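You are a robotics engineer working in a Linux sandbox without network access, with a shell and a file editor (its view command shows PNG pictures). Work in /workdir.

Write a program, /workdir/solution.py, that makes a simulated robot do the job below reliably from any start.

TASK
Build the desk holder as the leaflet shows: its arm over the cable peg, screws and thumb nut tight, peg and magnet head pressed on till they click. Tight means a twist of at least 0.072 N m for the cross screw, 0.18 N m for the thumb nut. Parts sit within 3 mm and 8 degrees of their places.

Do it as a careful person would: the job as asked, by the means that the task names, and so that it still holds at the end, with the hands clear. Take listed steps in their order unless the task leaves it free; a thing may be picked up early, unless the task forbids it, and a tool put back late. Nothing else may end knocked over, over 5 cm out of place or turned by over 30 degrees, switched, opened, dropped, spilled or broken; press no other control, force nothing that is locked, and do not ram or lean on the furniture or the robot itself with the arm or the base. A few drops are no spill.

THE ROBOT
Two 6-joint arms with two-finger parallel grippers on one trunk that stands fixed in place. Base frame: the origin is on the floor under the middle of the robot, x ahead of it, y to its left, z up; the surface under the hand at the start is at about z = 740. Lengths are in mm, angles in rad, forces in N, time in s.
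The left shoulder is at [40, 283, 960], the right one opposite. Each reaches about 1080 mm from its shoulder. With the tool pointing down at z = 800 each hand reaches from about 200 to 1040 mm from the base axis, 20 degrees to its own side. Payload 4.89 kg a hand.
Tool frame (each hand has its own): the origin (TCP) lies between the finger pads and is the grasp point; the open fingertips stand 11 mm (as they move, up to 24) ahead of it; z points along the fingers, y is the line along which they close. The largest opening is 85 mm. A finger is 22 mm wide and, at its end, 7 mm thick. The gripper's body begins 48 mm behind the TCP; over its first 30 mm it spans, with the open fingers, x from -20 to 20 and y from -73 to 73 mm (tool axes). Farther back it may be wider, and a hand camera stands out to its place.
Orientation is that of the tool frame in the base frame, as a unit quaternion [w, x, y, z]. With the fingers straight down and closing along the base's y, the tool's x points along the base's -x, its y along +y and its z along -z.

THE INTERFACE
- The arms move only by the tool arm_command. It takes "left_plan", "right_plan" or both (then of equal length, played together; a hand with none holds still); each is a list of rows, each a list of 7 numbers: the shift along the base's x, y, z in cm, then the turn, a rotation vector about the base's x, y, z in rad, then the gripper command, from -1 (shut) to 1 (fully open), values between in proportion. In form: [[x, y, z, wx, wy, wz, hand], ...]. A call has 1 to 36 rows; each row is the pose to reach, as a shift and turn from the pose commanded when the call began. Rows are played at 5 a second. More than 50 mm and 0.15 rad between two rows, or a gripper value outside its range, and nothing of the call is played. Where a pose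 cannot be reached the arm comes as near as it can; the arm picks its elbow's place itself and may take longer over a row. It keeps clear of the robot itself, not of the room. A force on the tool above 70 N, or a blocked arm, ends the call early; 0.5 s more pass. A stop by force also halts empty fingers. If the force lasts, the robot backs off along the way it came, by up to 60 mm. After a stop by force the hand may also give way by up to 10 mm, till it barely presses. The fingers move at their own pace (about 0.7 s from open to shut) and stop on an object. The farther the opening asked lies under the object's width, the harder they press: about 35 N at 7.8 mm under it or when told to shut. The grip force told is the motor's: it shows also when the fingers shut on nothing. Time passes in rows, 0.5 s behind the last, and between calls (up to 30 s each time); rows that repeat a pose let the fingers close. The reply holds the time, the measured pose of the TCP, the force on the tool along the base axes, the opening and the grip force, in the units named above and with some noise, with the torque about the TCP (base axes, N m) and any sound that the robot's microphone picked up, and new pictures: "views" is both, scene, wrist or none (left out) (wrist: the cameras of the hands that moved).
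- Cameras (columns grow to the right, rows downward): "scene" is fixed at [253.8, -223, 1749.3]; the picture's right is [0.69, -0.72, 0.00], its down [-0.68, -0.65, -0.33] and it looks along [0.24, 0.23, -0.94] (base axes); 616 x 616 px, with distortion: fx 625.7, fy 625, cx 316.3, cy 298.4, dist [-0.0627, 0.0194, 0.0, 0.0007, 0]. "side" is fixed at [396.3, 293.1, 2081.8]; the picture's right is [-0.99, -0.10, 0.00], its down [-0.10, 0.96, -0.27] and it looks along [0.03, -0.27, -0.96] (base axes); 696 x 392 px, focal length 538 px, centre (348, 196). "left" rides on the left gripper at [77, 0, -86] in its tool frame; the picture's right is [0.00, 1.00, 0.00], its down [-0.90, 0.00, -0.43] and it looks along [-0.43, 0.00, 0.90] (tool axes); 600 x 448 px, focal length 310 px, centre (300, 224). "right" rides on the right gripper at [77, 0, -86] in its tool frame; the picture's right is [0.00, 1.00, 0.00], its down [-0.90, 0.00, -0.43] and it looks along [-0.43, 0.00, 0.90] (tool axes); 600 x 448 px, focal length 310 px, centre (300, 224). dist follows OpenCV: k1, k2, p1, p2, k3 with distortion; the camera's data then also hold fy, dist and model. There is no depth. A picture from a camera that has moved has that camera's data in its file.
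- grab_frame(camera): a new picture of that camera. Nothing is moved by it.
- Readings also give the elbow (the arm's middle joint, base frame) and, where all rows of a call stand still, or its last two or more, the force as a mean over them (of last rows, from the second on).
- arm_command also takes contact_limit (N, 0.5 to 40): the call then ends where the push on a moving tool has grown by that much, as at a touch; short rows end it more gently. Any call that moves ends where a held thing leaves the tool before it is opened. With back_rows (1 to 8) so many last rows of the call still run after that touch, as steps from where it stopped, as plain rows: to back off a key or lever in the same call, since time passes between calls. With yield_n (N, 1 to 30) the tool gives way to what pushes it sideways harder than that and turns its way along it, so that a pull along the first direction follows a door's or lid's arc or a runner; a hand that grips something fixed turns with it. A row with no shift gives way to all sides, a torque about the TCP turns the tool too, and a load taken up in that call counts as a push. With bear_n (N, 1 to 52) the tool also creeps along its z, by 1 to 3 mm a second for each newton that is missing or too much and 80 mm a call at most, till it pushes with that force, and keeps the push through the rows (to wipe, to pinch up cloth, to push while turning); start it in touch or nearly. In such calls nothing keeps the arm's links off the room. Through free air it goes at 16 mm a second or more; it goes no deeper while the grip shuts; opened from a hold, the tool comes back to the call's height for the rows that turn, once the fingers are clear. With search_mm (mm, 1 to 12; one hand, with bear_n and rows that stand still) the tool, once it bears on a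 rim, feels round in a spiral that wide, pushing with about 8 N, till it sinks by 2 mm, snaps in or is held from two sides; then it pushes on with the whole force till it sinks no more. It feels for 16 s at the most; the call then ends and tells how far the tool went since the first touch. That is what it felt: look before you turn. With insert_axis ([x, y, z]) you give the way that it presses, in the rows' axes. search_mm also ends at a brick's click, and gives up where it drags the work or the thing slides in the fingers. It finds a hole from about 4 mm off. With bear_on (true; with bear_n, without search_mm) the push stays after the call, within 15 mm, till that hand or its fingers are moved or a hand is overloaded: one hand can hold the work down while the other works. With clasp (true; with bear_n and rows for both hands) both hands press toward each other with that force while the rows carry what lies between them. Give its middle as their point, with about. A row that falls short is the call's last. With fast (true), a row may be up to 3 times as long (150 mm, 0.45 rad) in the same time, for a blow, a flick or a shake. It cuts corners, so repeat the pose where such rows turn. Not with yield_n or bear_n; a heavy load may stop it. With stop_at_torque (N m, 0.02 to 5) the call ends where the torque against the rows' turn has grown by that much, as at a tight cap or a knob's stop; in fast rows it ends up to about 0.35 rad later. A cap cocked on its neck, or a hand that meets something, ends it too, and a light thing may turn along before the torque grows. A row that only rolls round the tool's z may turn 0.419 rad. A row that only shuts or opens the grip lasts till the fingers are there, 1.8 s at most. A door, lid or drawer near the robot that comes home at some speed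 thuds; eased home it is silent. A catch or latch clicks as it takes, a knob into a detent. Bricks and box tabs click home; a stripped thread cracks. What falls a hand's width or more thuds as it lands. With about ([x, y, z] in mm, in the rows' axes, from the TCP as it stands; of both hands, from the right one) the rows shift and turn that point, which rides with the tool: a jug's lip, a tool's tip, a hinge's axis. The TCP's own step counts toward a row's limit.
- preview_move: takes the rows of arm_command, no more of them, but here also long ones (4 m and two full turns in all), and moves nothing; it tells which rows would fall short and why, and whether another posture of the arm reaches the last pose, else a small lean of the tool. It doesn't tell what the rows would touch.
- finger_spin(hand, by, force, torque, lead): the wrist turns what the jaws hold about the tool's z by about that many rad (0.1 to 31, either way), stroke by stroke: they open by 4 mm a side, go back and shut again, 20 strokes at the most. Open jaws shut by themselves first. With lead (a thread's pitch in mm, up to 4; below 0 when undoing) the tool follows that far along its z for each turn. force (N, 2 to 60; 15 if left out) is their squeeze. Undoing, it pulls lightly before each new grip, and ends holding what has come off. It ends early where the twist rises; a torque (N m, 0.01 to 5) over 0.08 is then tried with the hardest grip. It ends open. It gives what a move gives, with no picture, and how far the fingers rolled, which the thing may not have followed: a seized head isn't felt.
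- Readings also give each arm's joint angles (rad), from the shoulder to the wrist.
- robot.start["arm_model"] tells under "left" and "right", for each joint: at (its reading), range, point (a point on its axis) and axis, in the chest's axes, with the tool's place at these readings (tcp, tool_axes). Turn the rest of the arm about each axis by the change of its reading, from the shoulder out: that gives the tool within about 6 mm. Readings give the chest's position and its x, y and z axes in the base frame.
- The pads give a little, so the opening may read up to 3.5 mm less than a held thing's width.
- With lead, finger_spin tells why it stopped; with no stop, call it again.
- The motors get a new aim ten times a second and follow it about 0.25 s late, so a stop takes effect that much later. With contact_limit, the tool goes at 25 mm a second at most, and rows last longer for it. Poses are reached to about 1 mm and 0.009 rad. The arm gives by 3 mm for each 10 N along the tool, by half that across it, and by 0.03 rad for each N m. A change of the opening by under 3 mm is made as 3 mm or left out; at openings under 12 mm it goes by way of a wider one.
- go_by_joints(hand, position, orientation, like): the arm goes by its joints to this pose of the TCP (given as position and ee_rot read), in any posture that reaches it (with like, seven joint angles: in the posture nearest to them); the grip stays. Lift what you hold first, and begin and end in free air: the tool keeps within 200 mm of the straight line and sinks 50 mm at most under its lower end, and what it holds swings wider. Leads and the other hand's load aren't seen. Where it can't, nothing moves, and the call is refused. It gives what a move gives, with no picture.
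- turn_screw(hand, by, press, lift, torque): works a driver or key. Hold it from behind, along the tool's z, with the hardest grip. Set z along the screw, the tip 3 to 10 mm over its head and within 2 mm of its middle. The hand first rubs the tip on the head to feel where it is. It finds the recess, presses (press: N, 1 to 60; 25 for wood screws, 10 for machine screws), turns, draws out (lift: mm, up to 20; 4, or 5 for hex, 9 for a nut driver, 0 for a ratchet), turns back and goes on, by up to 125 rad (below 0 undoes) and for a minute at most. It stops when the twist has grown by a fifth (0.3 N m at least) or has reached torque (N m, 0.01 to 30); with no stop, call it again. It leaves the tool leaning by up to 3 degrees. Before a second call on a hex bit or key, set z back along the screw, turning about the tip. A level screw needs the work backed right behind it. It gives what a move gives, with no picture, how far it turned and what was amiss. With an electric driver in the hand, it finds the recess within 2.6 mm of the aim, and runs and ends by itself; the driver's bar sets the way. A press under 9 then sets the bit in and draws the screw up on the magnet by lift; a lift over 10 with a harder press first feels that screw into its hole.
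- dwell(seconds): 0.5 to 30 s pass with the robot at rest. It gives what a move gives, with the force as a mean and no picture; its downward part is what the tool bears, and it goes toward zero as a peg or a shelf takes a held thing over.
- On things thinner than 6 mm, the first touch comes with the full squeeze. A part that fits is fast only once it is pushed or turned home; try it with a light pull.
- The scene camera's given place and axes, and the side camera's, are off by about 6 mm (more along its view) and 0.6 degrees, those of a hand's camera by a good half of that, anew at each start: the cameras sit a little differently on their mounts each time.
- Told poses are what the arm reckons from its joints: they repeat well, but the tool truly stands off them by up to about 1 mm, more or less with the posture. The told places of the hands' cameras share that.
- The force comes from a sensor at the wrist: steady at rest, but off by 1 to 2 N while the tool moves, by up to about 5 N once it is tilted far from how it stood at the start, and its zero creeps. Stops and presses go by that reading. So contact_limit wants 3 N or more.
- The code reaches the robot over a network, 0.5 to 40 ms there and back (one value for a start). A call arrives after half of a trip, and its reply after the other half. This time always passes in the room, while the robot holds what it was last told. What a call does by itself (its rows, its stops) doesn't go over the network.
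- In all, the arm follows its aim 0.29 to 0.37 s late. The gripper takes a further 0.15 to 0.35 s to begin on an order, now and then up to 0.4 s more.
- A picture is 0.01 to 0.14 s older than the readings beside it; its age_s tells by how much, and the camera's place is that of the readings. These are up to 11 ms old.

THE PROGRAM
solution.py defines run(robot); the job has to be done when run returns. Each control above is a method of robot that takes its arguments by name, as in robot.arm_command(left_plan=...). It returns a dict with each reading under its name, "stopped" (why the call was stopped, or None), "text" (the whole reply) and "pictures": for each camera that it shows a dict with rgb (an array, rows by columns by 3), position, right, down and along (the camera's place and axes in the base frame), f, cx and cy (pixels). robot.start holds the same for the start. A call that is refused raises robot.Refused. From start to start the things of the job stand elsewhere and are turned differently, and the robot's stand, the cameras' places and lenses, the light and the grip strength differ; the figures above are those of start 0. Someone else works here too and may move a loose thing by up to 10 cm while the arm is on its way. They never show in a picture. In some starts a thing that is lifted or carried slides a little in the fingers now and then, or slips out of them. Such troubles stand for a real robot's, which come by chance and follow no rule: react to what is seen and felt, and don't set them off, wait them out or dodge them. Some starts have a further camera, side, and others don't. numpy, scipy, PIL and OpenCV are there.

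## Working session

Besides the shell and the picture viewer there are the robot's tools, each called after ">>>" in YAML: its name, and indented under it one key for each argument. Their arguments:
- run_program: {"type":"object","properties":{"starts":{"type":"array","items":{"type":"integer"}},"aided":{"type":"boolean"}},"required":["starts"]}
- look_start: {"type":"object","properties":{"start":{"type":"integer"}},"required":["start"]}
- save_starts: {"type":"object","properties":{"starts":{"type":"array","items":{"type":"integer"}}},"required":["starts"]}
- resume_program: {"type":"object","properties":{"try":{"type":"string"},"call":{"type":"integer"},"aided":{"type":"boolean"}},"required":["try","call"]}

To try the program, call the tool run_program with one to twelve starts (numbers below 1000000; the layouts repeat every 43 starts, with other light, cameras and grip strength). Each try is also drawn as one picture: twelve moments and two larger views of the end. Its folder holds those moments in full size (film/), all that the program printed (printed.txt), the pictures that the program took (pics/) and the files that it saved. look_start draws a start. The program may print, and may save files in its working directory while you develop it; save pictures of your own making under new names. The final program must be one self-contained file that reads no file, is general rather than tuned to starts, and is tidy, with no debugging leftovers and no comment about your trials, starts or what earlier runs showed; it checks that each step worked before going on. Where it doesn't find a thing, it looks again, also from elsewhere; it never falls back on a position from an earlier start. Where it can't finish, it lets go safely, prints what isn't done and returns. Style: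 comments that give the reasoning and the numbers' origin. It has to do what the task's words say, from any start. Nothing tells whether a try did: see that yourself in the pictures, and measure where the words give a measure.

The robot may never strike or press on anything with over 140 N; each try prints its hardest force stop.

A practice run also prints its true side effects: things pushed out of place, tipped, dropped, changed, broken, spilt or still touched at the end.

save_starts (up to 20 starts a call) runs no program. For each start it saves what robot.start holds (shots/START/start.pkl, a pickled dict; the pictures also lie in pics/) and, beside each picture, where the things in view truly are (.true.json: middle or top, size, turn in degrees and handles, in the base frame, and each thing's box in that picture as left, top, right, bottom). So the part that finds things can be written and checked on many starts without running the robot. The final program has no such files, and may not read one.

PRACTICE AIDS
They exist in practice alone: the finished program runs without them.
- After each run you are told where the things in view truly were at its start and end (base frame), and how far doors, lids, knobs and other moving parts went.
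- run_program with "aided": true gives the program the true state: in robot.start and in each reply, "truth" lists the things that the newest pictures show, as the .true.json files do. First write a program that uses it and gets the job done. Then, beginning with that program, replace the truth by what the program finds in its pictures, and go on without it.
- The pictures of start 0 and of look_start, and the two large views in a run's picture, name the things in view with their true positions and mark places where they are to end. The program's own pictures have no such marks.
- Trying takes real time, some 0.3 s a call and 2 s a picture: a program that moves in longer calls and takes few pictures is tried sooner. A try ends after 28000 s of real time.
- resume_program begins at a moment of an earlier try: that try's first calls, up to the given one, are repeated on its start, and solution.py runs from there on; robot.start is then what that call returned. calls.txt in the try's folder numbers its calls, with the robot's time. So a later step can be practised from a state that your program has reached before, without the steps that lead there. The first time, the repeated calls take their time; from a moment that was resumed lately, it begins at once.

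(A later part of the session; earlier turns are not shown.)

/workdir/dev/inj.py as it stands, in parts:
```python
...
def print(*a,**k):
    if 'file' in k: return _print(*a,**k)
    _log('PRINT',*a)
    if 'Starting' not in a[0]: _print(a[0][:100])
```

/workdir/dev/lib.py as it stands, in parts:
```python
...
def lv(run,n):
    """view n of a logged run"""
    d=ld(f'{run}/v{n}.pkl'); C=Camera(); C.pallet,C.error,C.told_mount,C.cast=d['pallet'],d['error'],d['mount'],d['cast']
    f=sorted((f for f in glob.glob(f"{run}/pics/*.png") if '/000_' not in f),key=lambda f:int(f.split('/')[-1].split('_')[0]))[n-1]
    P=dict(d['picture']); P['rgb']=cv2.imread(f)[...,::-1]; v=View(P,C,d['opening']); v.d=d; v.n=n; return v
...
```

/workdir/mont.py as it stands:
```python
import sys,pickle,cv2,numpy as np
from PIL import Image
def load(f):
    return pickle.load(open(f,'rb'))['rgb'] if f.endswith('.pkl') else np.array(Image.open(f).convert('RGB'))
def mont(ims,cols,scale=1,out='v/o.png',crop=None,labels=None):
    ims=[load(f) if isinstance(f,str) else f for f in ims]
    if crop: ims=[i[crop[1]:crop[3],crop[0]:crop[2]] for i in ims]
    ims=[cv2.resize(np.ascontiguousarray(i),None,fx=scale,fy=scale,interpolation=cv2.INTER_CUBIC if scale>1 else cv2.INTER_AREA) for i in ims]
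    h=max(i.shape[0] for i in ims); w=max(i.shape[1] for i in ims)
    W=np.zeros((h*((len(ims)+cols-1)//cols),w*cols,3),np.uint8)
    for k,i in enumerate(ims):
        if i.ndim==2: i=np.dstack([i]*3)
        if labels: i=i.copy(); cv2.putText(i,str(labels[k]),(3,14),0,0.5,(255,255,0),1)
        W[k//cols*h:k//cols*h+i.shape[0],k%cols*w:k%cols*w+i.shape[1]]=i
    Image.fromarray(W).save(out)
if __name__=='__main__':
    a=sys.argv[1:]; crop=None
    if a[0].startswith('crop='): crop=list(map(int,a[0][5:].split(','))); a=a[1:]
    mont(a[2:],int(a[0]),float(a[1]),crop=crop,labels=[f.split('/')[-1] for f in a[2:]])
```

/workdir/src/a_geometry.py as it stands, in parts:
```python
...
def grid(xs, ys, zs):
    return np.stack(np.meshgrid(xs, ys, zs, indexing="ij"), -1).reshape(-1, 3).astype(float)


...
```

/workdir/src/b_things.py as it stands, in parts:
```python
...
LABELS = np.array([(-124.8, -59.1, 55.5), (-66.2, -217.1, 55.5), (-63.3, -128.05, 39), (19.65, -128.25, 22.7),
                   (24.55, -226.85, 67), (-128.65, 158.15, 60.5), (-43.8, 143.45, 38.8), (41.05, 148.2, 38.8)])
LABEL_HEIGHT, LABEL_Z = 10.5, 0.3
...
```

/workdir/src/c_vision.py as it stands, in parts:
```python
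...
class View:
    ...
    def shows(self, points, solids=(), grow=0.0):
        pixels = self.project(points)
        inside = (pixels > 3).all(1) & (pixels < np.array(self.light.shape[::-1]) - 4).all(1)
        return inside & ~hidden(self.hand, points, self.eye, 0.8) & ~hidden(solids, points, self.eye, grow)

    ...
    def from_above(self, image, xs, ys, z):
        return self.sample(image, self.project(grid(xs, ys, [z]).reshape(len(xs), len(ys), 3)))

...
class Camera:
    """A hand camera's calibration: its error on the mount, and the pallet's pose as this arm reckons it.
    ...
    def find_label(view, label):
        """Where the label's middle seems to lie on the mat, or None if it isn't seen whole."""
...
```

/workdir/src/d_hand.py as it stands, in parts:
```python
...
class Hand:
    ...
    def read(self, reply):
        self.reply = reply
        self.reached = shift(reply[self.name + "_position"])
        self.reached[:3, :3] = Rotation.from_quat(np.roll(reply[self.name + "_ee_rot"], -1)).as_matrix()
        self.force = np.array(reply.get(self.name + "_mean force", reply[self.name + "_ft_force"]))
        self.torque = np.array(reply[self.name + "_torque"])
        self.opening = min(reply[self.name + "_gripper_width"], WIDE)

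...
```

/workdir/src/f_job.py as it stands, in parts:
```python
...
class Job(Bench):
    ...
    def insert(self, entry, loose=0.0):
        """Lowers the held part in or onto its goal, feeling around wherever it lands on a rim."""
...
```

```bash
cd /workdir && cat dev/log.py; cat build.sh
```

```text
# ======== dev logging ========
import pickle as _pk, time as _time, traceback as _tb
_LOG=open('log.txt','w'); _S={'t':0,'truth':{},'n':0}
np.set_printoptions(suppress=True,precision=2,linewidth=200)
def _log(*a): print('%5.0f'%_S['t'],*a,file=_LOG,flush=True)
def _show(T,sh=None):
    if T is None: return 'None'
    p=T[:3,3] if sh is None else apply(T,sh.middle)
    return '(%.1f %.1f %.1f t%.1f y%.1f)'%(*p,degrees_between(T[:3,2],Z),np.degrees(np.arctan2(T[1,0],T[0,0])))
def _att(T):
    a=np.degrees(attitude(T)); return '[%.0f %.0f %.0f lean %.0f %.0f spin %.0f]'%(*T[:3,3],*a)
def _f(x):
    if isinstance(x,Fit): return 'fit%s s%.2f m%d'%(_show(x.pose),x.share,x.merit)
    if isinstance(x,Plan): return 'plan %s pick%s put%s open%d grip%s/%s final=%d'%(x.hand.name,_att(x.pose@x.hold),_att(x.goal@x.hold),x.opening,x.grip.point,x.grip.past,x.final)
    if isinstance(x,Part): return x.name
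    if isinstance(x,View): return 'v%d'%x.n
    if isinstance(x,np.ndarray) and x.shape==(4,4): return _show(x)
    if isinstance(x,(list,tuple)): return '['+' '.join(map(_f,x))+']'
    if isinstance(x,float): return '%.2f'%x
    return '' if callable(x) else str(x)
def _wrap(cls,name,args=True,extra=None):
    f=getattr(cls,name)
    def g(self,*a,**k):
        try: r=f(self,*a,**k)
        except (Retry,GiveUp) as e: _log('!!',name,type(e).__name__,str(e)[:200],'v%d'%_S['n'],_f(_FL[-4:]) if name=='measure' else ''); raise
        _log(name,_f(a if args is True else a[:args]),'->',_f(r),extra(self) if extra else ''); return r
    setattr(cls,name,g)
class _Spy:
    def __init__(s,r): s.r=r; s.start=r.start; s.Refused=r.Refused; s.k=0
    def __getattr__(s,n):
        def f(**k):
            r=getattr(s.r,n)(**k); s.k+=1; _S['k']=s.k; _S['t']=r.get('t',_S['t']); _S['last']=r.get('truth')
            ex=[l[:330] for l in r['text'].split('\n') if not l.startswith(('left_','right_','chest','t:','every row')) and 'joints allow' not in l]
            if n=='preview_move' and ex: _log('   preview',ex[0][:130])
            elif n not in('grab_frame','preview_move','dwell') and (ex or 'bear_n' in k or n!='arm_command'):
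                h=k.get('hand') or ('left' if 'left_plan' in k else 'right')
                _log('   #%d'%s.k,n[:9],{a:b for a,b in k.items() if 'plan' not in a and n=='arm_command'},'p',r[h+'_position'],'F',r[h+'_ft_force'],'T',r[h+'_torque'][2],'w',r[h+'_gripper_width'],['touch' if 'changed by as much' in e else e.split('; the commanded')[0].replace('the right tool went since the first touch','went') for e in ex])
            return r
        return f
_take=Camera.take
def _take2(self,picture,tool,opening):
    v=_take(self,picture,tool,opening); _S['n']+=1; v.n=_S['n']; _S['seen']=_S['last']
    _pk.dump(dict(picture={**picture,'rgb':None},call=_S['k'],hand=_S['job'].hand.name,opening=opening,pallet=self.pallet,error=self.error,mount=self.told_mount,cast=self.cast,truth=_S['last'],poses=[p.pose for p in _S['job'].parts],base=_S['job'].base.pose,held=_S['job'].held,leaflet=(_S['job'].leaflet.pose,_S['job'].leaflet.half)),open('v%d.pkl'%v.n,'wb'))
    return v
Camera.take=_take2
_init=Job.__init__
def _init2(self,r): _S['job']=self; _init(self,r)
Job.__init__=_init2
_hi=Hand.home_in
def _hi2(self,target,*a,**k):
    r=_hi(self,target,*a,**k); _log('   home_in err',(self.tool-target)[:3,3],rotation_vector(self.tool@inv(target))*1e3); return r
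Hand.home_in=_hi2
_ch=Job.check_hold
def _ch2(self,view,*a,**k):
    b=self.held; r=_ch(self,view,*a,**k); _log('check_hold',_f(view),'d',(self.held-b)[:3,3],np.degrees(rotation_vector(self.held@inv(b))),_f(r)); return r
Job.check_hold=_ch2
_at=Job.attempt
def _at2(self,name,*a):
    _log('=====',name,'#%d'%_S.get('k',0),'cpu %.0f'%_time.process_time()); return _at(self,name,*a)
Job.attempt=_at2
_wrap(Bench,'calibrate',extra=lambda s:(s.hand.name,len(s.hand.camera.sightings),s.hand.camera.pallet[:3,3],s.hand.camera.unknowns[:3]))
_wrap(Bench,'survey',extra=lambda s:_show(s.leaflet.pose))
for _n,_a in (('candidates',1),('plan',1)): _wrap(Bench,_n,_a,lambda s:'v%d'%_S['n'])
_wrap(Job,'pick',1,lambda s:'v%d %s w%.1f'%(_S['n'],_show(s.load.pose),s.hand.opening))
for _n,_a in (('lower',0),('set_down',0)): _wrap(Job,_n,_a)
_fit=fit; _FL=[]
def fit(*a,**k):
    r=_fit(*a,**k); _FL.append(r); del _FL[:-40]; return r
_wrap(Job,'track',True,lambda s:_f(_FL[-2:] if _FL[-1].pose[2,3]>1 else _FL[-1:]))
_me=Job.measure
def _me2(self,p):
    n=_S['n']; r=_me(self,p)
    if _S['n']>n: F=_FL[-32:-1] if r<99 else _FL[-31:]; _log('measure [%s] -> %.2f'%(p.name,r),_f([max(F[:4],key=lambda f:f.merit),max(F[4:],key=lambda f:f.merit)]),'v%d'%_S['n'],_tr(p))
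    return r
Job.measure=_me2
def _tr(p):
    P=inv(_S['job'].hand.camera.pallet)
    return 'true'+''.join('(%.0f %.0f %.0f t%d)'%(*apply(P,t['centre']),t['tilt']) for t in _S['seen'] or [] if t['name'].endswith(p.name))
_in=Bench.inspect
def _in2(self,p,v):
    r=_in(self,p,v); _log('inspect [%s] ->'%p.name,r and 'mid%s s%.2f'%(_show(r.pose,p.shape),r.share),'v%d'%_S['n'],_tr(p)); return r
Bench.inspect=_in2
_ft=find_tip
def find_tip(v,t):
    r=_ft(v,t); _log('find_tip',_f(v),r,'held',_S['job'].held[:3,3]); return r
_wrap(Hand,'feel',0,lambda s:s.tool[:3,3])
_sk=Hand.skill
def _sk2(self,name,**k):
    r=_sk(self,name,**k); j=_S['job']
    if name=='turn_screw': _log('   screw in tool',apply(inv(self.tool),j.driver.place[:3,3]),_att(self.tool))
    return r
Hand.skill=_sk2
_print=print
def print(*a,**k):
    if 'file' not in k: _log('PRINT',*a); a=[str(x)[:110] for x in a]
    _print(*a,**k)
_run=run
def run(robot):
    try: _run(_Spy(robot))
    except Exception: _log(_tb.format_exc()); print(_tb.format_exc()[-700:])
    _log('end cpu %.0f'%_time.process_time())
#!/bin/sh
# ./build.sh  -> with logging ; ./build.sh final -> clean
cd /workdir
if [ "$1" = final ]; then cat src/*.py > solution.py; else cat src/*.py dev/log.py $1 > solution.py; fi
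python3 -c "import runpy; runpy.run_path('solution.py')" ; rm -f log.txt; wc -l solution.py
```

```bash
cd /workdir && ls runs/028_start11 | grep -v pkl; ls runs/028_start11/film; sed -n '300,314p' runs/028_start11/calls.txt | cut -c1-260; grep -n -E "^ *3(4[0-9]|5[0-9]|6[0-5]) " runs/028_start11/log.txt | cut -c1-330; ls runs/028_start11/pics | tail -8
```

```text
calls.txt
film
film.png
log.txt
pics
printed.txt
solution.py
00_0s.png
01_24s.png
02_56s.png
03_74s.png
04_103s.png
05_131s.png
06_169s.png
07_208s.png
08_259s.png
09_306s.png
10_379s.png
11_467s.png
300 344.5 s arm_command
301 344.5 s grab_frame
302 345.6 s dwell
303 346.6 s dwell
304 347.6 s dwell
305 350.7 s arm_command
306 352.0 s arm_command
307 353.1 s arm_command
308 354.9 s arm_command
309 360.0 s arm_command
310 360.0 s preview_move
311 363.9 s arm_command
312 365.4 s arm_command
313 365.5 s preview_move
314 366.6 s arm_command
96:  341 inspect [screwdriver] -> mid(18.3 254.8 102.0 t0.6 y0.0) s0.79 v48 true(18 258 102 t87)
97:  341 plan [screwdriver] -> plan left pick[18 255 176 lean 0 -1 spin 0] put[65 29 198 lean 0 0 spin 0] open44 grip(0, 0, 172)/20 final=1 v48
98:  348 feel [] -> [0.75 0.  ] [ 18.06 254.73 240.95]
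99:  353    home_in err [-0.16  0.31  0.1 ] [-3.54 -1.28  0.04]
100:  360 pick [screwdriver] -> None v49 (19.5 255.0 0.0 t0.6 y0.1) w19.5
101:  364    #311 arm_comma {} p [512.4, 98.1, 1023.0] F [-4.4, 9.1, 2.0] T 0.07 w 20.1 ['stops so far: 1, the hardest at 100 N', 'stopped in row 17 (left hand): the force on the tool passed its limit at 100 N (the readings are from after the stop)']
102:  364 PRINT Starting over with tightening the screws: stopped in row 17 (left hand): the force on the tool passed its limit at 100 N (the readings are from after the stop); the commanded pose is now the measured one
103:  365    #312 arm_comma {} p [512.1, 97.8, 1023.1] F [-3.2, 3.9, 1.0] T 0.07 w 20.1 ['stops so far: 1, the hardest at 100 N']
323_left.json
323_left.png
327_left.json
327_left.png
332_left.json
332_left.png
337_left.json
337_left.png
```

```bash
cd /workdir && cat dev/lib.py | head -80; cat dev/ed.py
```

```text
import sys,glob,pickle,time; sys.path[:0]=['/workdir','/workdir/dev']
exec(''.join(open(f).read() for f in sorted(glob.glob('/workdir/src/*.py'))))
from mont import mont
np.set_printoptions(suppress=True,precision=2,linewidth=200)
def ld(f): return pickle.load(open(f,'rb'))
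def tool_of(P):
    T=shift(P['tp']); T[:3,:3]=P['tR']; return T
def take(C,f):
    P=ld(f); v=C.take(P,tool_of(P),P['width']); v.P=P; return v
def over(view,items,c=None,half=60,scale=4,g=.7):
    """crop about c with outlines of (shape,pose) items"""
    c=view.project(apply(items[0][1],items[0][0].middle) if c is None else c)
    M=np.array([[scale,0,(half-c[0])*scale],[0,scale,(half-c[1])*scale]])
    im=cv2.warpAffine((255*(view.rgb/255)**g).astype(np.uint8),M,(int(2*half*scale),)*2,flags=cv2.INTER_CUBIC)
    for sh,T in items:
        for p in view.outline(sh,T)[1]: cv2.circle(im,tuple(np.rint((M@[*p,1])*8).astype(int).tolist()),7,(255,255,0),-1,cv2.LINE_AA,3)
    return im
def show(T,sh=None):
    p=T[:3,3] if sh is None else apply(T,sh.middle)
    return '(%.1f %.1f %.1f t%.0f y%.0f)'%(*p,degrees_between(T[:3,2],Z),np.degrees(np.arctan2(T[1,0],T[0,0])))
def cams11():
    O=np.array([485,70,752.]); CC={}
    for h in('right','left'):
        C=CC[h]=Camera(); C.pallet=C.first_guess=shift(O)
        for f in sorted(glob.glob(f'runs/004_start11/cal_{h}_*.pkl')): C.learn(take(C,f))
    def get(f):
        P=ld(f); e=P['tR'].T@(P['position']-P['tp']); return take(CC['left' if e[1]>.4 else 'right'],f)
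    return get
def lv(run,n):
    """view n of a logged run"""
    d=ld(f'{run}/v{n}.pkl'); C=Camera(); C.pallet,C.error,C.told_mount,C.cast=d['pallet'],d['error'],d['mount'],d['cast']
    f=sorted((f for f in glob.glob(f"{run}/pics/*.png") if '/000_' not in f),key=lambda f:int(f.split('/')[-1].split('_')[0]))[n-1]
    P=dict(d['picture']); P['rgb']=cv2.imread(f)[...,::-1]; v=View(P,C,d['opening']); v.d=d; v.n=n; return v
SH=[PEG,COLUMN,SCREW,SCREW,DRIVER,COVER,ARM,WASHER,NUT,HEAD]
def world(v,without=()):
    L=copy.copy(LEAFLET); L.pose,L.half=v.d['leaflet']
    return FLOORS+FIXTURES+ROOM+[L]+[s for i,(sh,T) in enumerate(zip(SH,v.d['poses'])) if T is not None and i not in without for s in sh.at(T)]
class Stub:
    class Refused(Exception): pass
    def __init__(s): s.start=ld(sorted(glob.glob('/workdir/shots/*/start.pkl'))[0])
    def preview_move(s,**k): return {'text':'ok'}
def job_at(run,n):
    v=lv(run,n); j=Job(Stub())
    for h in j.hands: h.camera=v.camera; h.camera.sightings=[1]
    j.park=lambda:None
    for p,T in zip(j.parts,v.d['poses']): p.pose=T
    j.base.pose=v.d['base']; L=copy.copy(LEAFLET); L.pose,L.half=v.d['leaflet']; j.leaflet=L
    j.hand=[h for h in j.hands if h.name==v.d['hand']][0]
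    j.hand.reached=j.hand.aim=v.camera.pallet@v.tool
    return j,v
def att(T):
    a=np.degrees(attitude(T)); return '[%.0f %.0f %.0f lean %.0f %.0f spin %.0f]'%(*T[:3,3],*a)
def tryplan(j,p):
    t=time.time()
    try: x=j.plan(p); print(p.name,'%.1f'%(time.time()-t),x.hand.name,att(x.pose@x.hold),att(x.goal@x.hold),x.opening,x.grip.point,x.grip.past,x.final,show(x.goal)); return x
    except AttributeError: print(p.name,'FAIL %.1f'%(time.time()-t))
def last(r): return len(glob.glob(r+'/v*.pkl'))
def tr(v,names): return [(t['name'].split()[-1],*map(int,t['centre']),int(t['yaw']),t['tilt']) for t in v.d['truth'] if any(t['name'].endswith(n) for n in names)]
def sub(f,a,b):
    s=open(f).read(); assert s.count(a)==1,(a,s.count(a)); open(f,'w').write(s.replace(a,b))
def span(f,a,b,new):
    s=open(f).read(); assert s.count(a)==1,(a,s.count(a)); i=s.index(a); j=s.index(b,i+1) if b else len(s); open(f,'w').write(s[:i]+new+s[j:])
G,T,V,H,B,J=['/workdir/src/'+n+'.py' for n in ('a_geometry','b_things','c_vision','d_hand','e_bench','f_job')]
```

```bash
cd /workdir && ls runs/028_start11/pics | tail -16; cat mont.py; python3 - <<'E'
import sys; sys.path.insert(0,'/workdir')
from mont import mont
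import cv2
P='runs/028_start11/'
fs=[P+'pics/301_left.png',P+'pics/323_left.png',P+'film/10_379s.png']
ims=[cv2.imread(f) for f in fs]
print([i.shape if i is not None else None for i in ims])
E
```

```text
289_left.json
289_left.png
294_left.json
294_left.png
306_left.json
306_left.png
319_left.json
319_left.png
323_left.json
323_left.png
327_left.json
327_left.png
332_left.json
332_left.png
337_left.json
337_left.png
import sys,pickle,cv2,numpy as np
from PIL import Image
def load(f):
    return pickle.load(open(f,'rb'))['rgb'] if f.endswith('.pkl') else np.array(Image.open(f).convert('RGB'))
def mont(ims,cols,scale=1,out='v/o.png',crop=None,labels=None):
    ims=[load(f) if isinstance(f,str) else f for f in ims]
    if crop: ims=[i[crop[1]:crop[3],crop[0]:crop[2]] for i in ims]
    ims=[cv2.resize(np.ascontiguousarray(i),None,fx=scale,fy=scale,interpolation=cv2.INTER_CUBIC if scale>1 else cv2.INTER_AREA) for i in ims]
    h=max(i.shape[0] for i in ims); w=max(i.shape[1] for i in ims)
    W=np.zeros((h*((len(ims)+cols-1)//cols),w*cols,3),np.uint8)
    for k,i in enumerate(ims):
        if i.ndim==2: i=np.dstack([i]*3)
        if labels: i=i.copy(); cv2.putText(i,str(labels[k]),(3,14),0,0.5,(255,255,0),1)
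        W[k//cols*h:k//cols*h+i.shape[0],k%cols*w:k%cols*w+i.shape[1]]=i
    Image.fromarray(W).save(out)
if __name__=='__main__':
    a=sys.argv[1:]; crop=None
    if a[0].startswith('crop='): crop=list(map(int,a[0][5:].split(','))); a=a[1:]
    mont(a[2:],int(a[0]),float(a[1]),crop=crop,labels=[f.split('/')[-1] for f in a[2:]])
[None, (448, 600, 3), (400, 640, 3)][ WARN:0@0.031] global loadsave.cpp:275 findDecoder imread_('runs/028_start11/pics/301_left.png'): can't open/read file: check file path/integrity
```

```bash
cd /workdir && ls runs/028_start11/pics | tail -3; P=runs/028_start11; python3 mont.py 2 0.9 $P/pics/337_left.png $P/film/09_306s.png $P/film/10_379s.png $P/film/11_467s.png
```

```text
332_left.png
337_left.json
337_left.png
```

View /workdir/v/o.png

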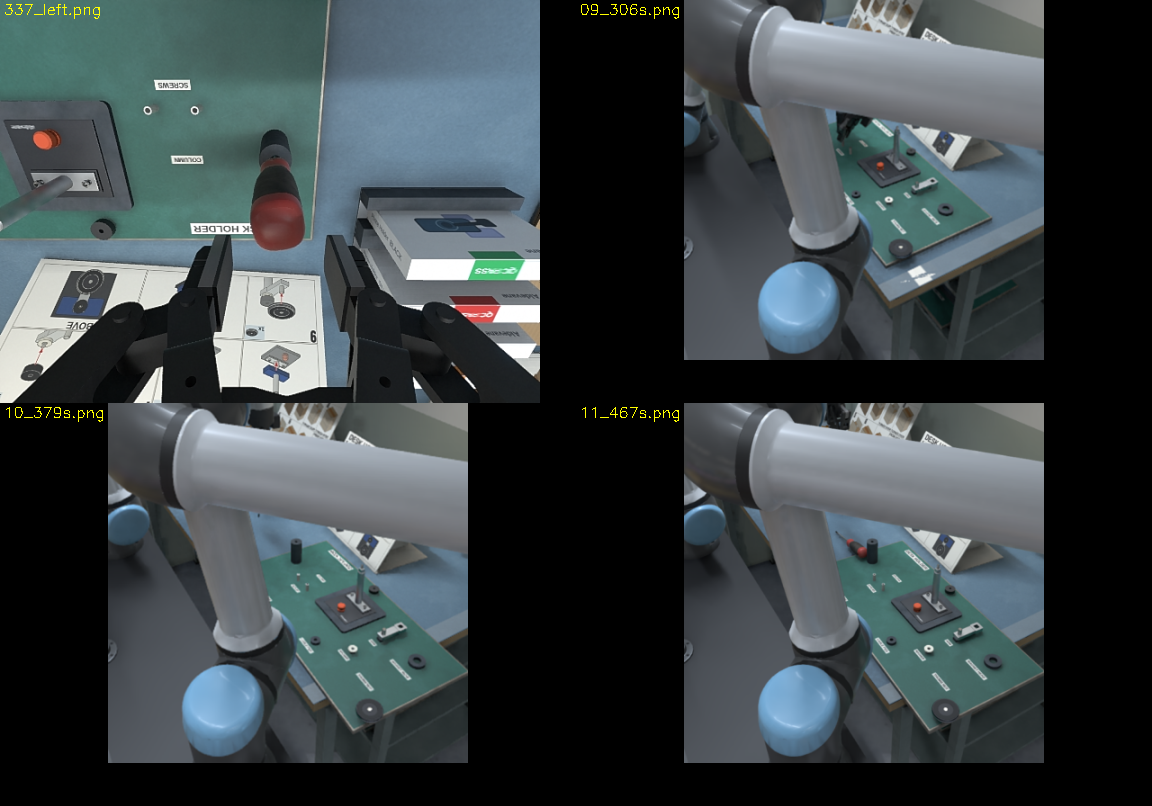

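```bash
cd /workdir && cat runs/028_start13/log.txt | cut -c1-250 | head -30; grep calibrate runs/025_start13/log.txt | cut -c1-200; ls runs/028_start13/pics | grep png
```

```text
    0 ===== finding the parts #0 cpu 0
   17 calibrate [] -> None ('right', 24, array([535.3 , 119.64, 751.55]), array([-1.84, -1.49,  2.16]))
   38 !! calibrate GiveUp the labels on the pallet were not found v11 
   38 !! survey GiveUp the labels on the pallet were not found v11 
   38 PRINT Stopped at finding the parts: the labels on the pallet were not found.  Not done: finding the parts, pressing in the cable peg, setting the column in its pocket, setting the first screw in, setting the second screw in, tightening the scre
   38 ===== taking the hand away #47 cpu 2
   41 end cpu 2
   18 calibrate [] -> None ('right', 25, array([535.3 , 119.48, 751.26]), array([-1.61, -3.31,  2.33]))
   38 calibrate [] -> None ('left', 11, array([534.98, 119.33, 751.32]), array([ 1.1 ,  1.53, 11.04]))
000_left.png
000_right.png
000_scene.png
000_side.png
005_right.png
009_right.png
014_right.png
018_right.png
023_right.png
027_right.png
032_right.png
040_left.png
044_left.png
049_left.png
053_left.png
```

```bash
cd /workdir && sed -n 1,250p src/c_vision.py
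```

```text
# ---------------------------------------------------------------- pictures

# Typical log(R/G) and log(B/G) of the materials.
HUES = {"mat": (-0.40, -0.04), "table": (-0.20, 0.14), "grey": (-0.05, 0.04), "blue": (-0.31, 0.45),
        "orange": (0.60, -0.22)}


class View:
    """A picture of a hand camera, with the means to compare it with the shapes."""

    def __init__(self, picture, camera, opening):
        self.camera, self.opening = camera, opening
        self.rgb = picture["rgb"].astype(np.float32)
        self.told = shift(picture["position"])
        axes = np.array([picture["right"], picture["down"], picture["along"]]).T
        self.told[:3, :3] = Rotation.from_matrix(axes).as_matrix()
        self.focal = picture["f"]
        self.centre = np.array([picture["cx"], picture["cy"]]) - 0.5    # told from a pixel's corner
        soft = np.log(cv2.GaussianBlur(self.rgb, (0, 0), 1.2) + 4)
        self.light, self.hue = soft[..., 1], soft[..., ::2] - soft[..., 1:2]
        # The root evens out the grain between dark and bright places.
        root = cv2.GaussianBlur(np.sqrt(self.rgb + 8), (0, 0), 0.7)
        self.slope_x, self.slope_y = (cv2.Scharr(root, -1, a, 1 - a) for a in (1, 0))
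        self.grain = max(2.5 * np.median(norm(np.dstack([self.slope_x, self.slope_y]), axis=2)), 3.0)
        self.weight = np.ones_like(self.light)      # how much an edge counts at each pixel
        self._edge_maps, self._colour_maps = None, {}
        self.place()

    def place(self):
        """Works out where the picture was taken, by the camera's present calibration."""
        self.pose = inv(self.camera.pallet) @ self.told @ self.camera.error
        self.eye = self.pose[:3, 3]
        self.tool = inv(self.camera.pallet) @ self.told @ inv(self.camera.told_mount)
        self.hand = [solid.at(self.tool) for solid, _ in gripper(self.opening)[4:]]

    def project(self, points):
        seen = (np.asarray(points, float) - self.eye) @ self.pose[:3, :3]
        return self.centre + self.focal * seen[..., :2] / np.maximum(seen[..., 2:], 1)

    def shows(self, points, solids=(), grow=0.0):
        pixels = self.project(points)
        inside = (pixels > 3).all(1) & (pixels < np.array(self.light.shape[::-1]) - 4).all(1)
        return inside & ~hidden(self.hand, points, self.eye, 0.8) & ~hidden(solids, points, self.eye, grow)

    @staticmethod
    def sample(image, pixels):
        """The image's values at a two-dimensional array of pixels."""
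        return cv2.remap(image, pixels.astype(np.float32), None, cv2.INTER_LINEAR)

    def from_above(self, image, xs, ys, z):
        return self.sample(image, self.project(grid(xs, ys, [z]).reshape(len(xs), len(ys), 3)))

    def colour_map(self, colour):
        """For each pixel the chance that it has this colour.  The mat serves as the grey card."""
        maps = self._colour_maps
        if not maps:
            hue = self.hue - self.camera.cast
            odds = {name: np.exp(-np.minimum(norm(hue - np.float32(typical), axis=2) / 0.03, 60))
                    for name, typical in HUES.items()}
            total = sum(odds.values())
            maps.update({name: value / total for name, value in odds.items()})
            on_mat = maps["mat"] > 0.5
            light = self.light - np.median(self.light[on_mat] if on_mat.any() else self.light)
            maps["light"] = maps["grey"] * np.clip(1 + 3 * light, 0, 1)
            maps["dark"] = np.maximum(maps["grey"] * np.clip(0.7 - 3 * light, 0, 1), np.clip(-3 - 5 * light, 0, 1))
        return maps[colour]

    def muted(self, solids, marks):
        """A copy in which the edges of known things count half, so that a stray part stands out."""
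        known = np.zeros(self.light.shape, np.uint8)
        for samples, busy in [(marks, False)] + [(s.edges(self.eye), s.is_round or s in PRINT) for s in solids]:
            ends = np.int32(np.rint(self.project(samples[:, None, :3] + samples[:, None, 3:] * [[-0.5], [0.5]])))
            cv2.polylines(known, ends, False, 1)
            if busy and len(ends):      # print and the gleam on round things have edges all over
                cv2.fillConvexPoly(known, cv2.convexHull(ends.reshape(-1, 2)), 1)
        muted = copy.copy(self)
        muted.weight = 1 - np.float32(0.5) * cv2.dilate(known, np.ones((5, 5)))
        muted._edge_maps = self.edge_maps * muted.weight
        return muted

    def edge_strength(self, slope_x, slope_y, normal_x, normal_y):
        """Contrast across an edge with this normal, in units of the grain; nothing if it runs another way."""
        across = ((slope_x * normal_x + slope_y * normal_y) ** 2).sum(-1)
        along = ((slope_x * normal_y - slope_y * normal_x) ** 2).sum(-1)
        return np.sqrt(np.maximum(across - 3 * along, 0)) / self.grain

    @property
    def edge_maps(self):
        """For each of eight directions, how near each pixel is to an edge of that direction (0 to 1)."""
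        if self._edge_maps is None:
            maps = []
            for angle in np.arange(8) * np.pi / 8:
                x, y = float(np.cos(angle)), float(np.sin(angle))
                strength = self.edge_strength(self.slope_x, self.slope_y, x, y)
                beside = [np.roll(strength, (round(side * y), round(side * x)), (0, 1)) for side in (-1, 1)]
                ridge = ((strength >= np.maximum(*beside)) * saturate(strength)).astype(np.float32)
                maps.append(np.max([ridge, 0.8 * cv2.dilate(ridge, np.ones((3, 3))),
                                    0.4 * cv2.dilate(ridge, np.ones((5, 5)))], axis=0))
            self._edge_maps = np.array(maps)
        return self._edge_maps

    def outline(self, shape, pose, solids=()):
        """The shape's visible edge samples: points, pixels, normals and lengths in the picture."""
        points, pieces = shape.edges(pose, self.eye)
        shown = self.shows(points, solids, -0.5)
        points, pieces = points[shown], pieces[shown]
        pixels = self.project(points)
        runs = self.project(points + pieces / 2) - self.project(points - pieces / 2)
        return points, pixels, unit(runs)[:, ::-1] * (1, -1), norm(runs, axis=1)

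    def nearest_edges(self, pixels, normals, reach):
        """For each sample the offset, along its normal, of the best edge within reach, and its quality."""
        offsets = np.arange(-np.ceil(reach) - 1, np.ceil(reach) + 1.1, 0.5)
        spots = pixels[:, None] + offsets[:, None] * normals[:, None]
        strength = self.edge_strength(self.sample(self.slope_x, spots), self.sample(self.slope_y, spots),
                                      normals[:, None, :1], normals[:, None, 1:])
        before, here, after = strength[:, :-4], strength[:, 2:-2], strength[:, 4:]
        is_peak = (here >= strength[:, 1:-3]) & (here >= strength[:, 3:-1])
        quality = is_peak * saturate(here) * self.sample(self.weight, spots[:, 2:-2])
        best = np.arange(len(pixels)), (quality * here ** 0.25 * np.exp(-(offsets[2:-2] / reach) ** 2)).argmax(1)
        fine = 0.5 * (after - before)[best] / np.maximum((2 * here - before - after)[best], 1e-6)
        return offsets[2:-2][best[1]] + np.clip(fine, -0.5, 0.5), quality[best]


def saturate(strength):
    return strength ** 2 / (1 + strength ** 2)


class Camera:
    """A hand camera's calibration: its error on the mount, and the pallet's pose as this arm reckons it.

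    The told place is off by several mm, far more than the parts' play.  The labels on the mat, seen with the
    hand turned different ways, tell that error from the pallet's pose.
    """

    def __init__(self):
        self.pallet = self.first_guess = shift(0, 0, 740 - TABLE_Z)
        self.error = self.told_mount = np.eye(4)
        self.cast = np.zeros(2, np.float32)
        self.unknowns = np.zeros(12)
        self.mounts, self.casts, self.sightings = [], [], []

    def take(self, picture, tool_in_base, opening):
        view = View(picture, self, opening)
        self.mounts.append(inv(tool_in_base) @ view.told)
        self.told_mount = np.mean(self.mounts, axis=0)
        view.place()
        return view

    def find_pallet(self, view):
        """Matches the green of the mat, with its holes, in a view from high up.  Tells whether it is there."""
        xs, ys = (view.eye[k] + np.arange(-700, 700, 2.5) for k in (0, 1))
        green = -view.hue.sum(2)
        seen = view.shows(grid(xs, ys, [0]), view.hand, 3).reshape(len(xs), len(ys))
        plan = view.from_above(green, xs, ys, 0)
        plan = (np.clip((plan - np.percentile(plan[seen], (30, 93)).mean()) * 8, -1, 1) * seen).astype(np.float32)
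        span = np.arange(-400, 401, 2.5)
        points = grid(span, span, [0])
        off_mat = distances([PALLET], points)
        pattern = np.select([distances(PRINT, points) <= 0, distances(NEST, points) <= 0, off_mat <= 0,
                             off_mat < 30], [-6, -2, 1, -1])
        pattern = pattern.reshape(len(span), -1).astype(np.float32)
        matches = []
        for yaw in range(-30, 31):
            spin = cv2.getRotationMatrix2D((len(span) // 2, len(span) // 2), yaw, 1)
            match = cv2.matchTemplate(plan, cv2.warpAffine(pattern, spin, pattern.shape), cv2.TM_CCORR)
            _, value, _, (column, row) = cv2.minMaxLoc(match)
            matches.append((value / np.abs(pattern).sum(), xs[row] + 400, ys[column] + 400, yaw))
        value, x, y, yaw = max(matches)
        if value > 0.35:
            self.pallet = self.first_guess = self.pallet @ shift(x, y, 0) @ turn(Z, yaw)
        return value > 0.35

    def learn(self, view):
        """Adds the labels in this view to the calibration; returns their number."""
        view.place()
        found = [(label, point) for label in LABELS if (point := self.find_label(view, label)) is not None]
        for label, point in found:
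            ray = apply(inv(view.pose), point)
            self.sightings.append((inv(view.told), (label[0], label[1], LABEL_Z, 1), ray[:2] / ray[2]))
        spots = grid(range(-140, 141, 20), range(-290, 291, 20), [0])
        spots = spots[view.shows(spots, FIXTURES + PRINT, 4)]
        if len(spots) > 100:
            self.casts.append(np.median(view.sample(view.hue, view.project(spots)[None])[0], axis=0) - HUES["mat"])
            self.cast = np.median(self.casts, axis=0).astype(np.float32)
        if found:
            self.adjust(view.focal)
        view.place()
        return len(found)

    @staticmethod
    def find_label(view, label):
        """Where the label's middle seems to lie on the mat, or None if it isn't seen whole."""
        x, y, width = label
        if not view.shows(grid((x - 9, x + 9), (y - width / 2 - 3, y + width / 2 + 3), [0])).all():
            return None
        step = 0.25
        xs, ys = x + np.arange(-20, 20, step), y + np.arange(-width / 2 - 15, width / 2 + 15, step)
        red = view.from_above(view.rgb[..., 0], xs, ys, LABEL_Z)
        mat, paper = np.percentile(red, (45, 97))
        mask = cv2.morphologyEx(np.uint8(red > (mat + paper) / 2), cv2.MORPH_CLOSE, np.ones((11, 11)))
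        for contour in cv2.findContours(mask, cv2.RETR_EXTERNAL, cv2.CHAIN_APPROX_NONE)[0]:
            hull = cv2.convexHull(contour)
            short, long = sorted(np.array(cv2.minAreaRect(hull)[1]) * step)
            moments = cv2.moments(hull)
            if abs(short - LABEL_HEIGHT) < 1.5 and abs(long - width) < 2 and moments["m00"] * step ** 2 > 0.9 * short * long:
                return (xs[0] + step * moments["m01"] / moments["m00"], ys[0] + step * moments["m10"] / moments["m00"],
                        LABEL_Z)
        return None

    def adjust(self, focal):
        to_camera, points, rays = (np.array(column) for column in zip(*self.sightings))
        # What is known beforehand: the mount to some mm, the bench's height to a mm, and that it is level.
        spread = np.array([4, 4, 4, 0.007, 0.007, 0.007, 20, 20, 1, 0.002, 0.002, 0.05])

        def misfit(unknowns):
            in_base = points @ (self.first_guess @ screw_motion(unknowns[6:])).T
            seen = np.einsum("nij,nj->ni", to_camera, in_base) @ inv(screw_motion(unknowns[:6])).T
            pixels = focal * (seen[:, :2] / seen[:, 2:3] - rays).ravel() / 0.25
            return np.r_[pixels / (1 + (pixels / 2) ** 2) ** 0.25, unknowns / spread]

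        self.unknowns = least_squares(misfit, self.unknowns, x_scale=spread).x
        self.error = screw_motion(self.unknowns[:6])
        self.pallet = self.first_guess @ screw_motion(self.unknowns[6:])


# ---------------------------------------------------------------- finding things in pictures

@dataclass
class Fit:
    pose: np.ndarray
    share: float        # of the visible outline that lies on edges in the pictures
    merit: float        # for comparing fits in the same pictures
    length: float       # of the visible outline, in pixels

    def rank(self):
        return self.merit


FREE = (10, 10, 10, 0.3, 0.3, 0.3)


def fit(shape, guess, views, solids=(), spread=FREE, reach=4.0, frame=None):
    """Moves the shape from the guess till its outline lies on the edges in the views; the solids may hide it.

    spread says how far the guess may be off along and about the axes of the frame (the pallet's axes at the
    shape's middle if left out), reach how far in pixels.
    """
    middle = apply(guess, shape.middle)
    frame = shift(middle) if frame is None else frame
```

```bash
cd /workdir && P=runs/028_start13/pics; python3 mont.py 2 0.8 $P/040_left.png $P/044_left.png $P/049_left.png $P/053_left.png; grep -h "calibrate \[\]" runs/02[0-8]_*/log.txt | sed 's/.*None//; s/array//g' | awk '{print}' | sort | uniq | cut -c1-90 | awk -F, '{print $1,$2,$6,$7,$8}' | sort -k2 -n | head -24
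```

```text
 ('left'  11  ([ 1.1    1.53  11.04]))
 ('right'  14  ([ 1.17  -2.77  -4.44]))
 ('left'  15  ([-2.24   0.8   11.76]))
 ('right'  16  ([ 0.96  -2.33  -4.99]))
 ('left'  18  ([-1.83   2.2    2.87]))
 ('left'  19  ([-2.3    0.42   1.83]))
 ('left'  19  ([-2.36   1.08   1.51]))
 ('left'  19  ([-2.38   0.11   1.65]))
 ('left'  19  ([-2.48   0.39   1.76]))
 ('right'  19  ([ 0.12  -0.28  -3.55]))
 ('right'  19  ([ 0.68  -2.48  -4.65]))
 ('left'  20  ([-0.78  -1.05   3.66]))
 ('left'  21  ([ 1.02  -0.82  -2.57]))
 ('left'  21  ([ 1.45  -1.38  -2.74]))
 ('left'  21  ([-4.11  -1.84   4.43]))
 ('left'  21  ([-4.2   -1.29   4.9 ]))
 ('right'  21  ([-0.38  -0.48  -6.44]))
 ('left'  22  ([-1.54   1.09   3.65]))
 ('left'  22  ([-2.27   1.63   3.45]))
 ('left'  22  ([-2.97  -2.49  -0.26]))
 ('left'  23  ([-0.56   0.64  -6.36]))
 ('left'  23  ([-2.96   0.78   1.69]))
 ('left'  24  ([-0.66  -1.83  -2.62]))
 ('left'  24  ([-2.63   0.77   5.18]))
```

View /workdir/v/o.png

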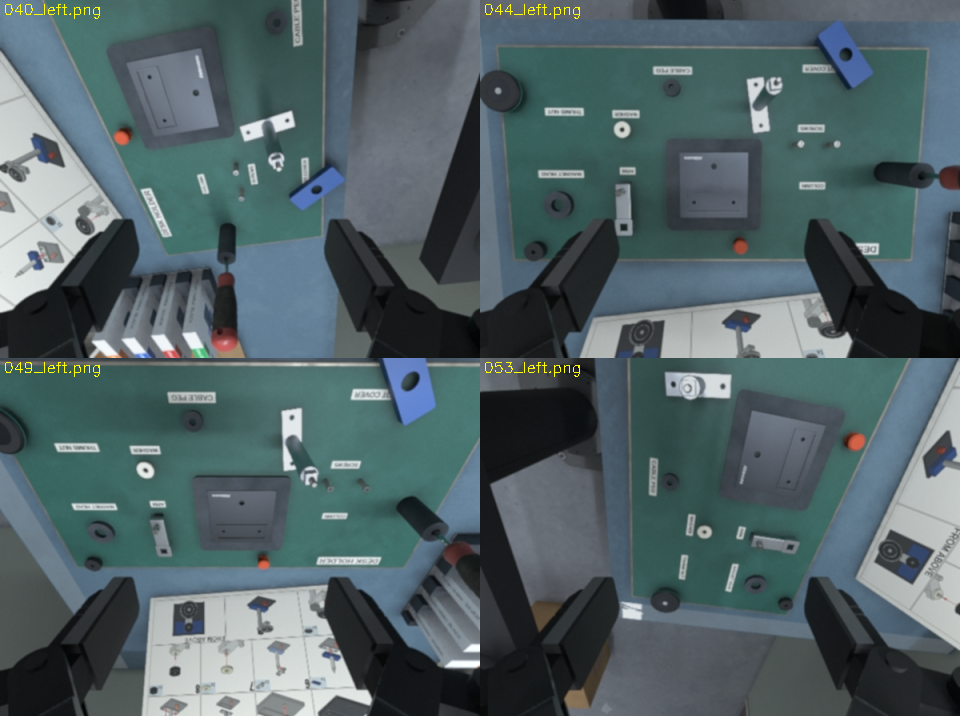

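```bash
cd /workdir && cat > /tmp/lab.py <<'E'
exec(open('/workdir/dev/lib.py').read())
ims=[]
for n in (8,9,10,11):
    view=lv('runs/028_start13',n)
    for label in LABELS:
        x,y,width=label
        if not view.shows(grid((x - 9, x + 9), (y - width / 2 - 3, y + width / 2 + 3), [0])).all(): continue
        step = 0.25
        xs, ys = x + np.arange(-20, 20, step), y + np.arange(-width / 2 - 15, width / 2 + 15, step)
        red = view.from_above(view.rgb[..., 0], xs, ys, LABEL_Z)
        mat, paper = np.percentile(red, (45, 97))
        mask = cv2.morphologyEx(np.uint8(red > (mat + paper) / 2), cv2.MORPH_CLOSE, np.ones((11, 11)))
        out=[]
        for contour in cv2.findContours(mask, cv2.RETR_EXTERNAL, cv2.CHAIN_APPROX_NONE)[0]:
            hull = cv2.convexHull(contour)
            short, long = sorted(np.array(cv2.minAreaRect(hull)[1]) * step)
            m=cv2.moments(hull)
            if short>5: out.append('%.1f %.1f %.2f'%(short-10.5,long-width,m['m00']*step**2/short/long))
        print(n,label,out,Camera.find_label(view,label) is not None)
        ims.append(np.vstack([np.uint8(red),mask*255]))
mont(ims,8,0.4)
E
python3 /tmp/lab.py
```

```text
8 [-128.65  158.15   60.5 ] ['1.8 -13.2 0.91'] False
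8 [-43.8  143.45  38.8 ] ['1.8 2.2 0.98'] False
8 [ 41.05 148.2   38.8 ] ['1.8 2.2 0.97'] False
9 [-124.8  -59.1   55.5] ['1.5 2.3 0.98'] False
9 [ -66.2 -217.1   55.5] ['1.5 2.5 0.99'] False
9 [ -63.3  -128.05   39.  ] ['5.2 -14.8 0.85', '0.8 1.5 0.99'] True
9 [  19.65 -128.25   22.7 ] ['1.5 2.1 0.96'] False
9 [  24.55 -226.85   67.  ] ['1.5 2.5 0.99'] False
9 [-128.65  158.15   60.5 ] ['1.5 -14.3 0.91'] False
9 [-43.8  143.45  38.8 ] ['-3.0 -28.8 0.81', '1.5 2.0 0.98'] False
9 [ 41.05 148.2   38.8 ] ['1.5 1.7 0.98'] False
10 [-124.8  -59.1   55.5] ['1.2 1.7 0.98'] True
10 [ -66.2 -217.1   55.5] ['1.2 2.2 0.99'] False
10 [ -63.3  -128.05   39.  ] ['1.2 1.5 0.98'] True
10 [  19.65 -128.25   22.7 ] ['1.8 2.1 0.97'] False
10 [  24.55 -226.85   67.  ] ['2.0 2.8 0.99'] False
10 [-128.65  158.15   60.5 ] ['0.8 -13.8 0.92'] False
10 [-43.8  143.45  38.8 ] ['-5.2 -24.0 0.80', '1.2 2.0 0.97'] True
10 [ 41.05 148.2   38.8 ] ['2.0 2.0 0.97'] False
11 [-124.8  -59.1   55.5] ['1.2 0.5 0.97'] True
11 [ -66.2 -217.1   55.5] ['1.8 1.5 0.98'] False
11 [ -63.3  -128.05   39.  ] ['-5.2 -18.8 0.70', '1.2 0.8 0.98'] True
11 [  19.65 -128.25   22.7 ] ['1.5 2.1 0.96'] False
11 [  24.55 -226.85   67.  ] ['1.7 2.0 0.98'] False
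```

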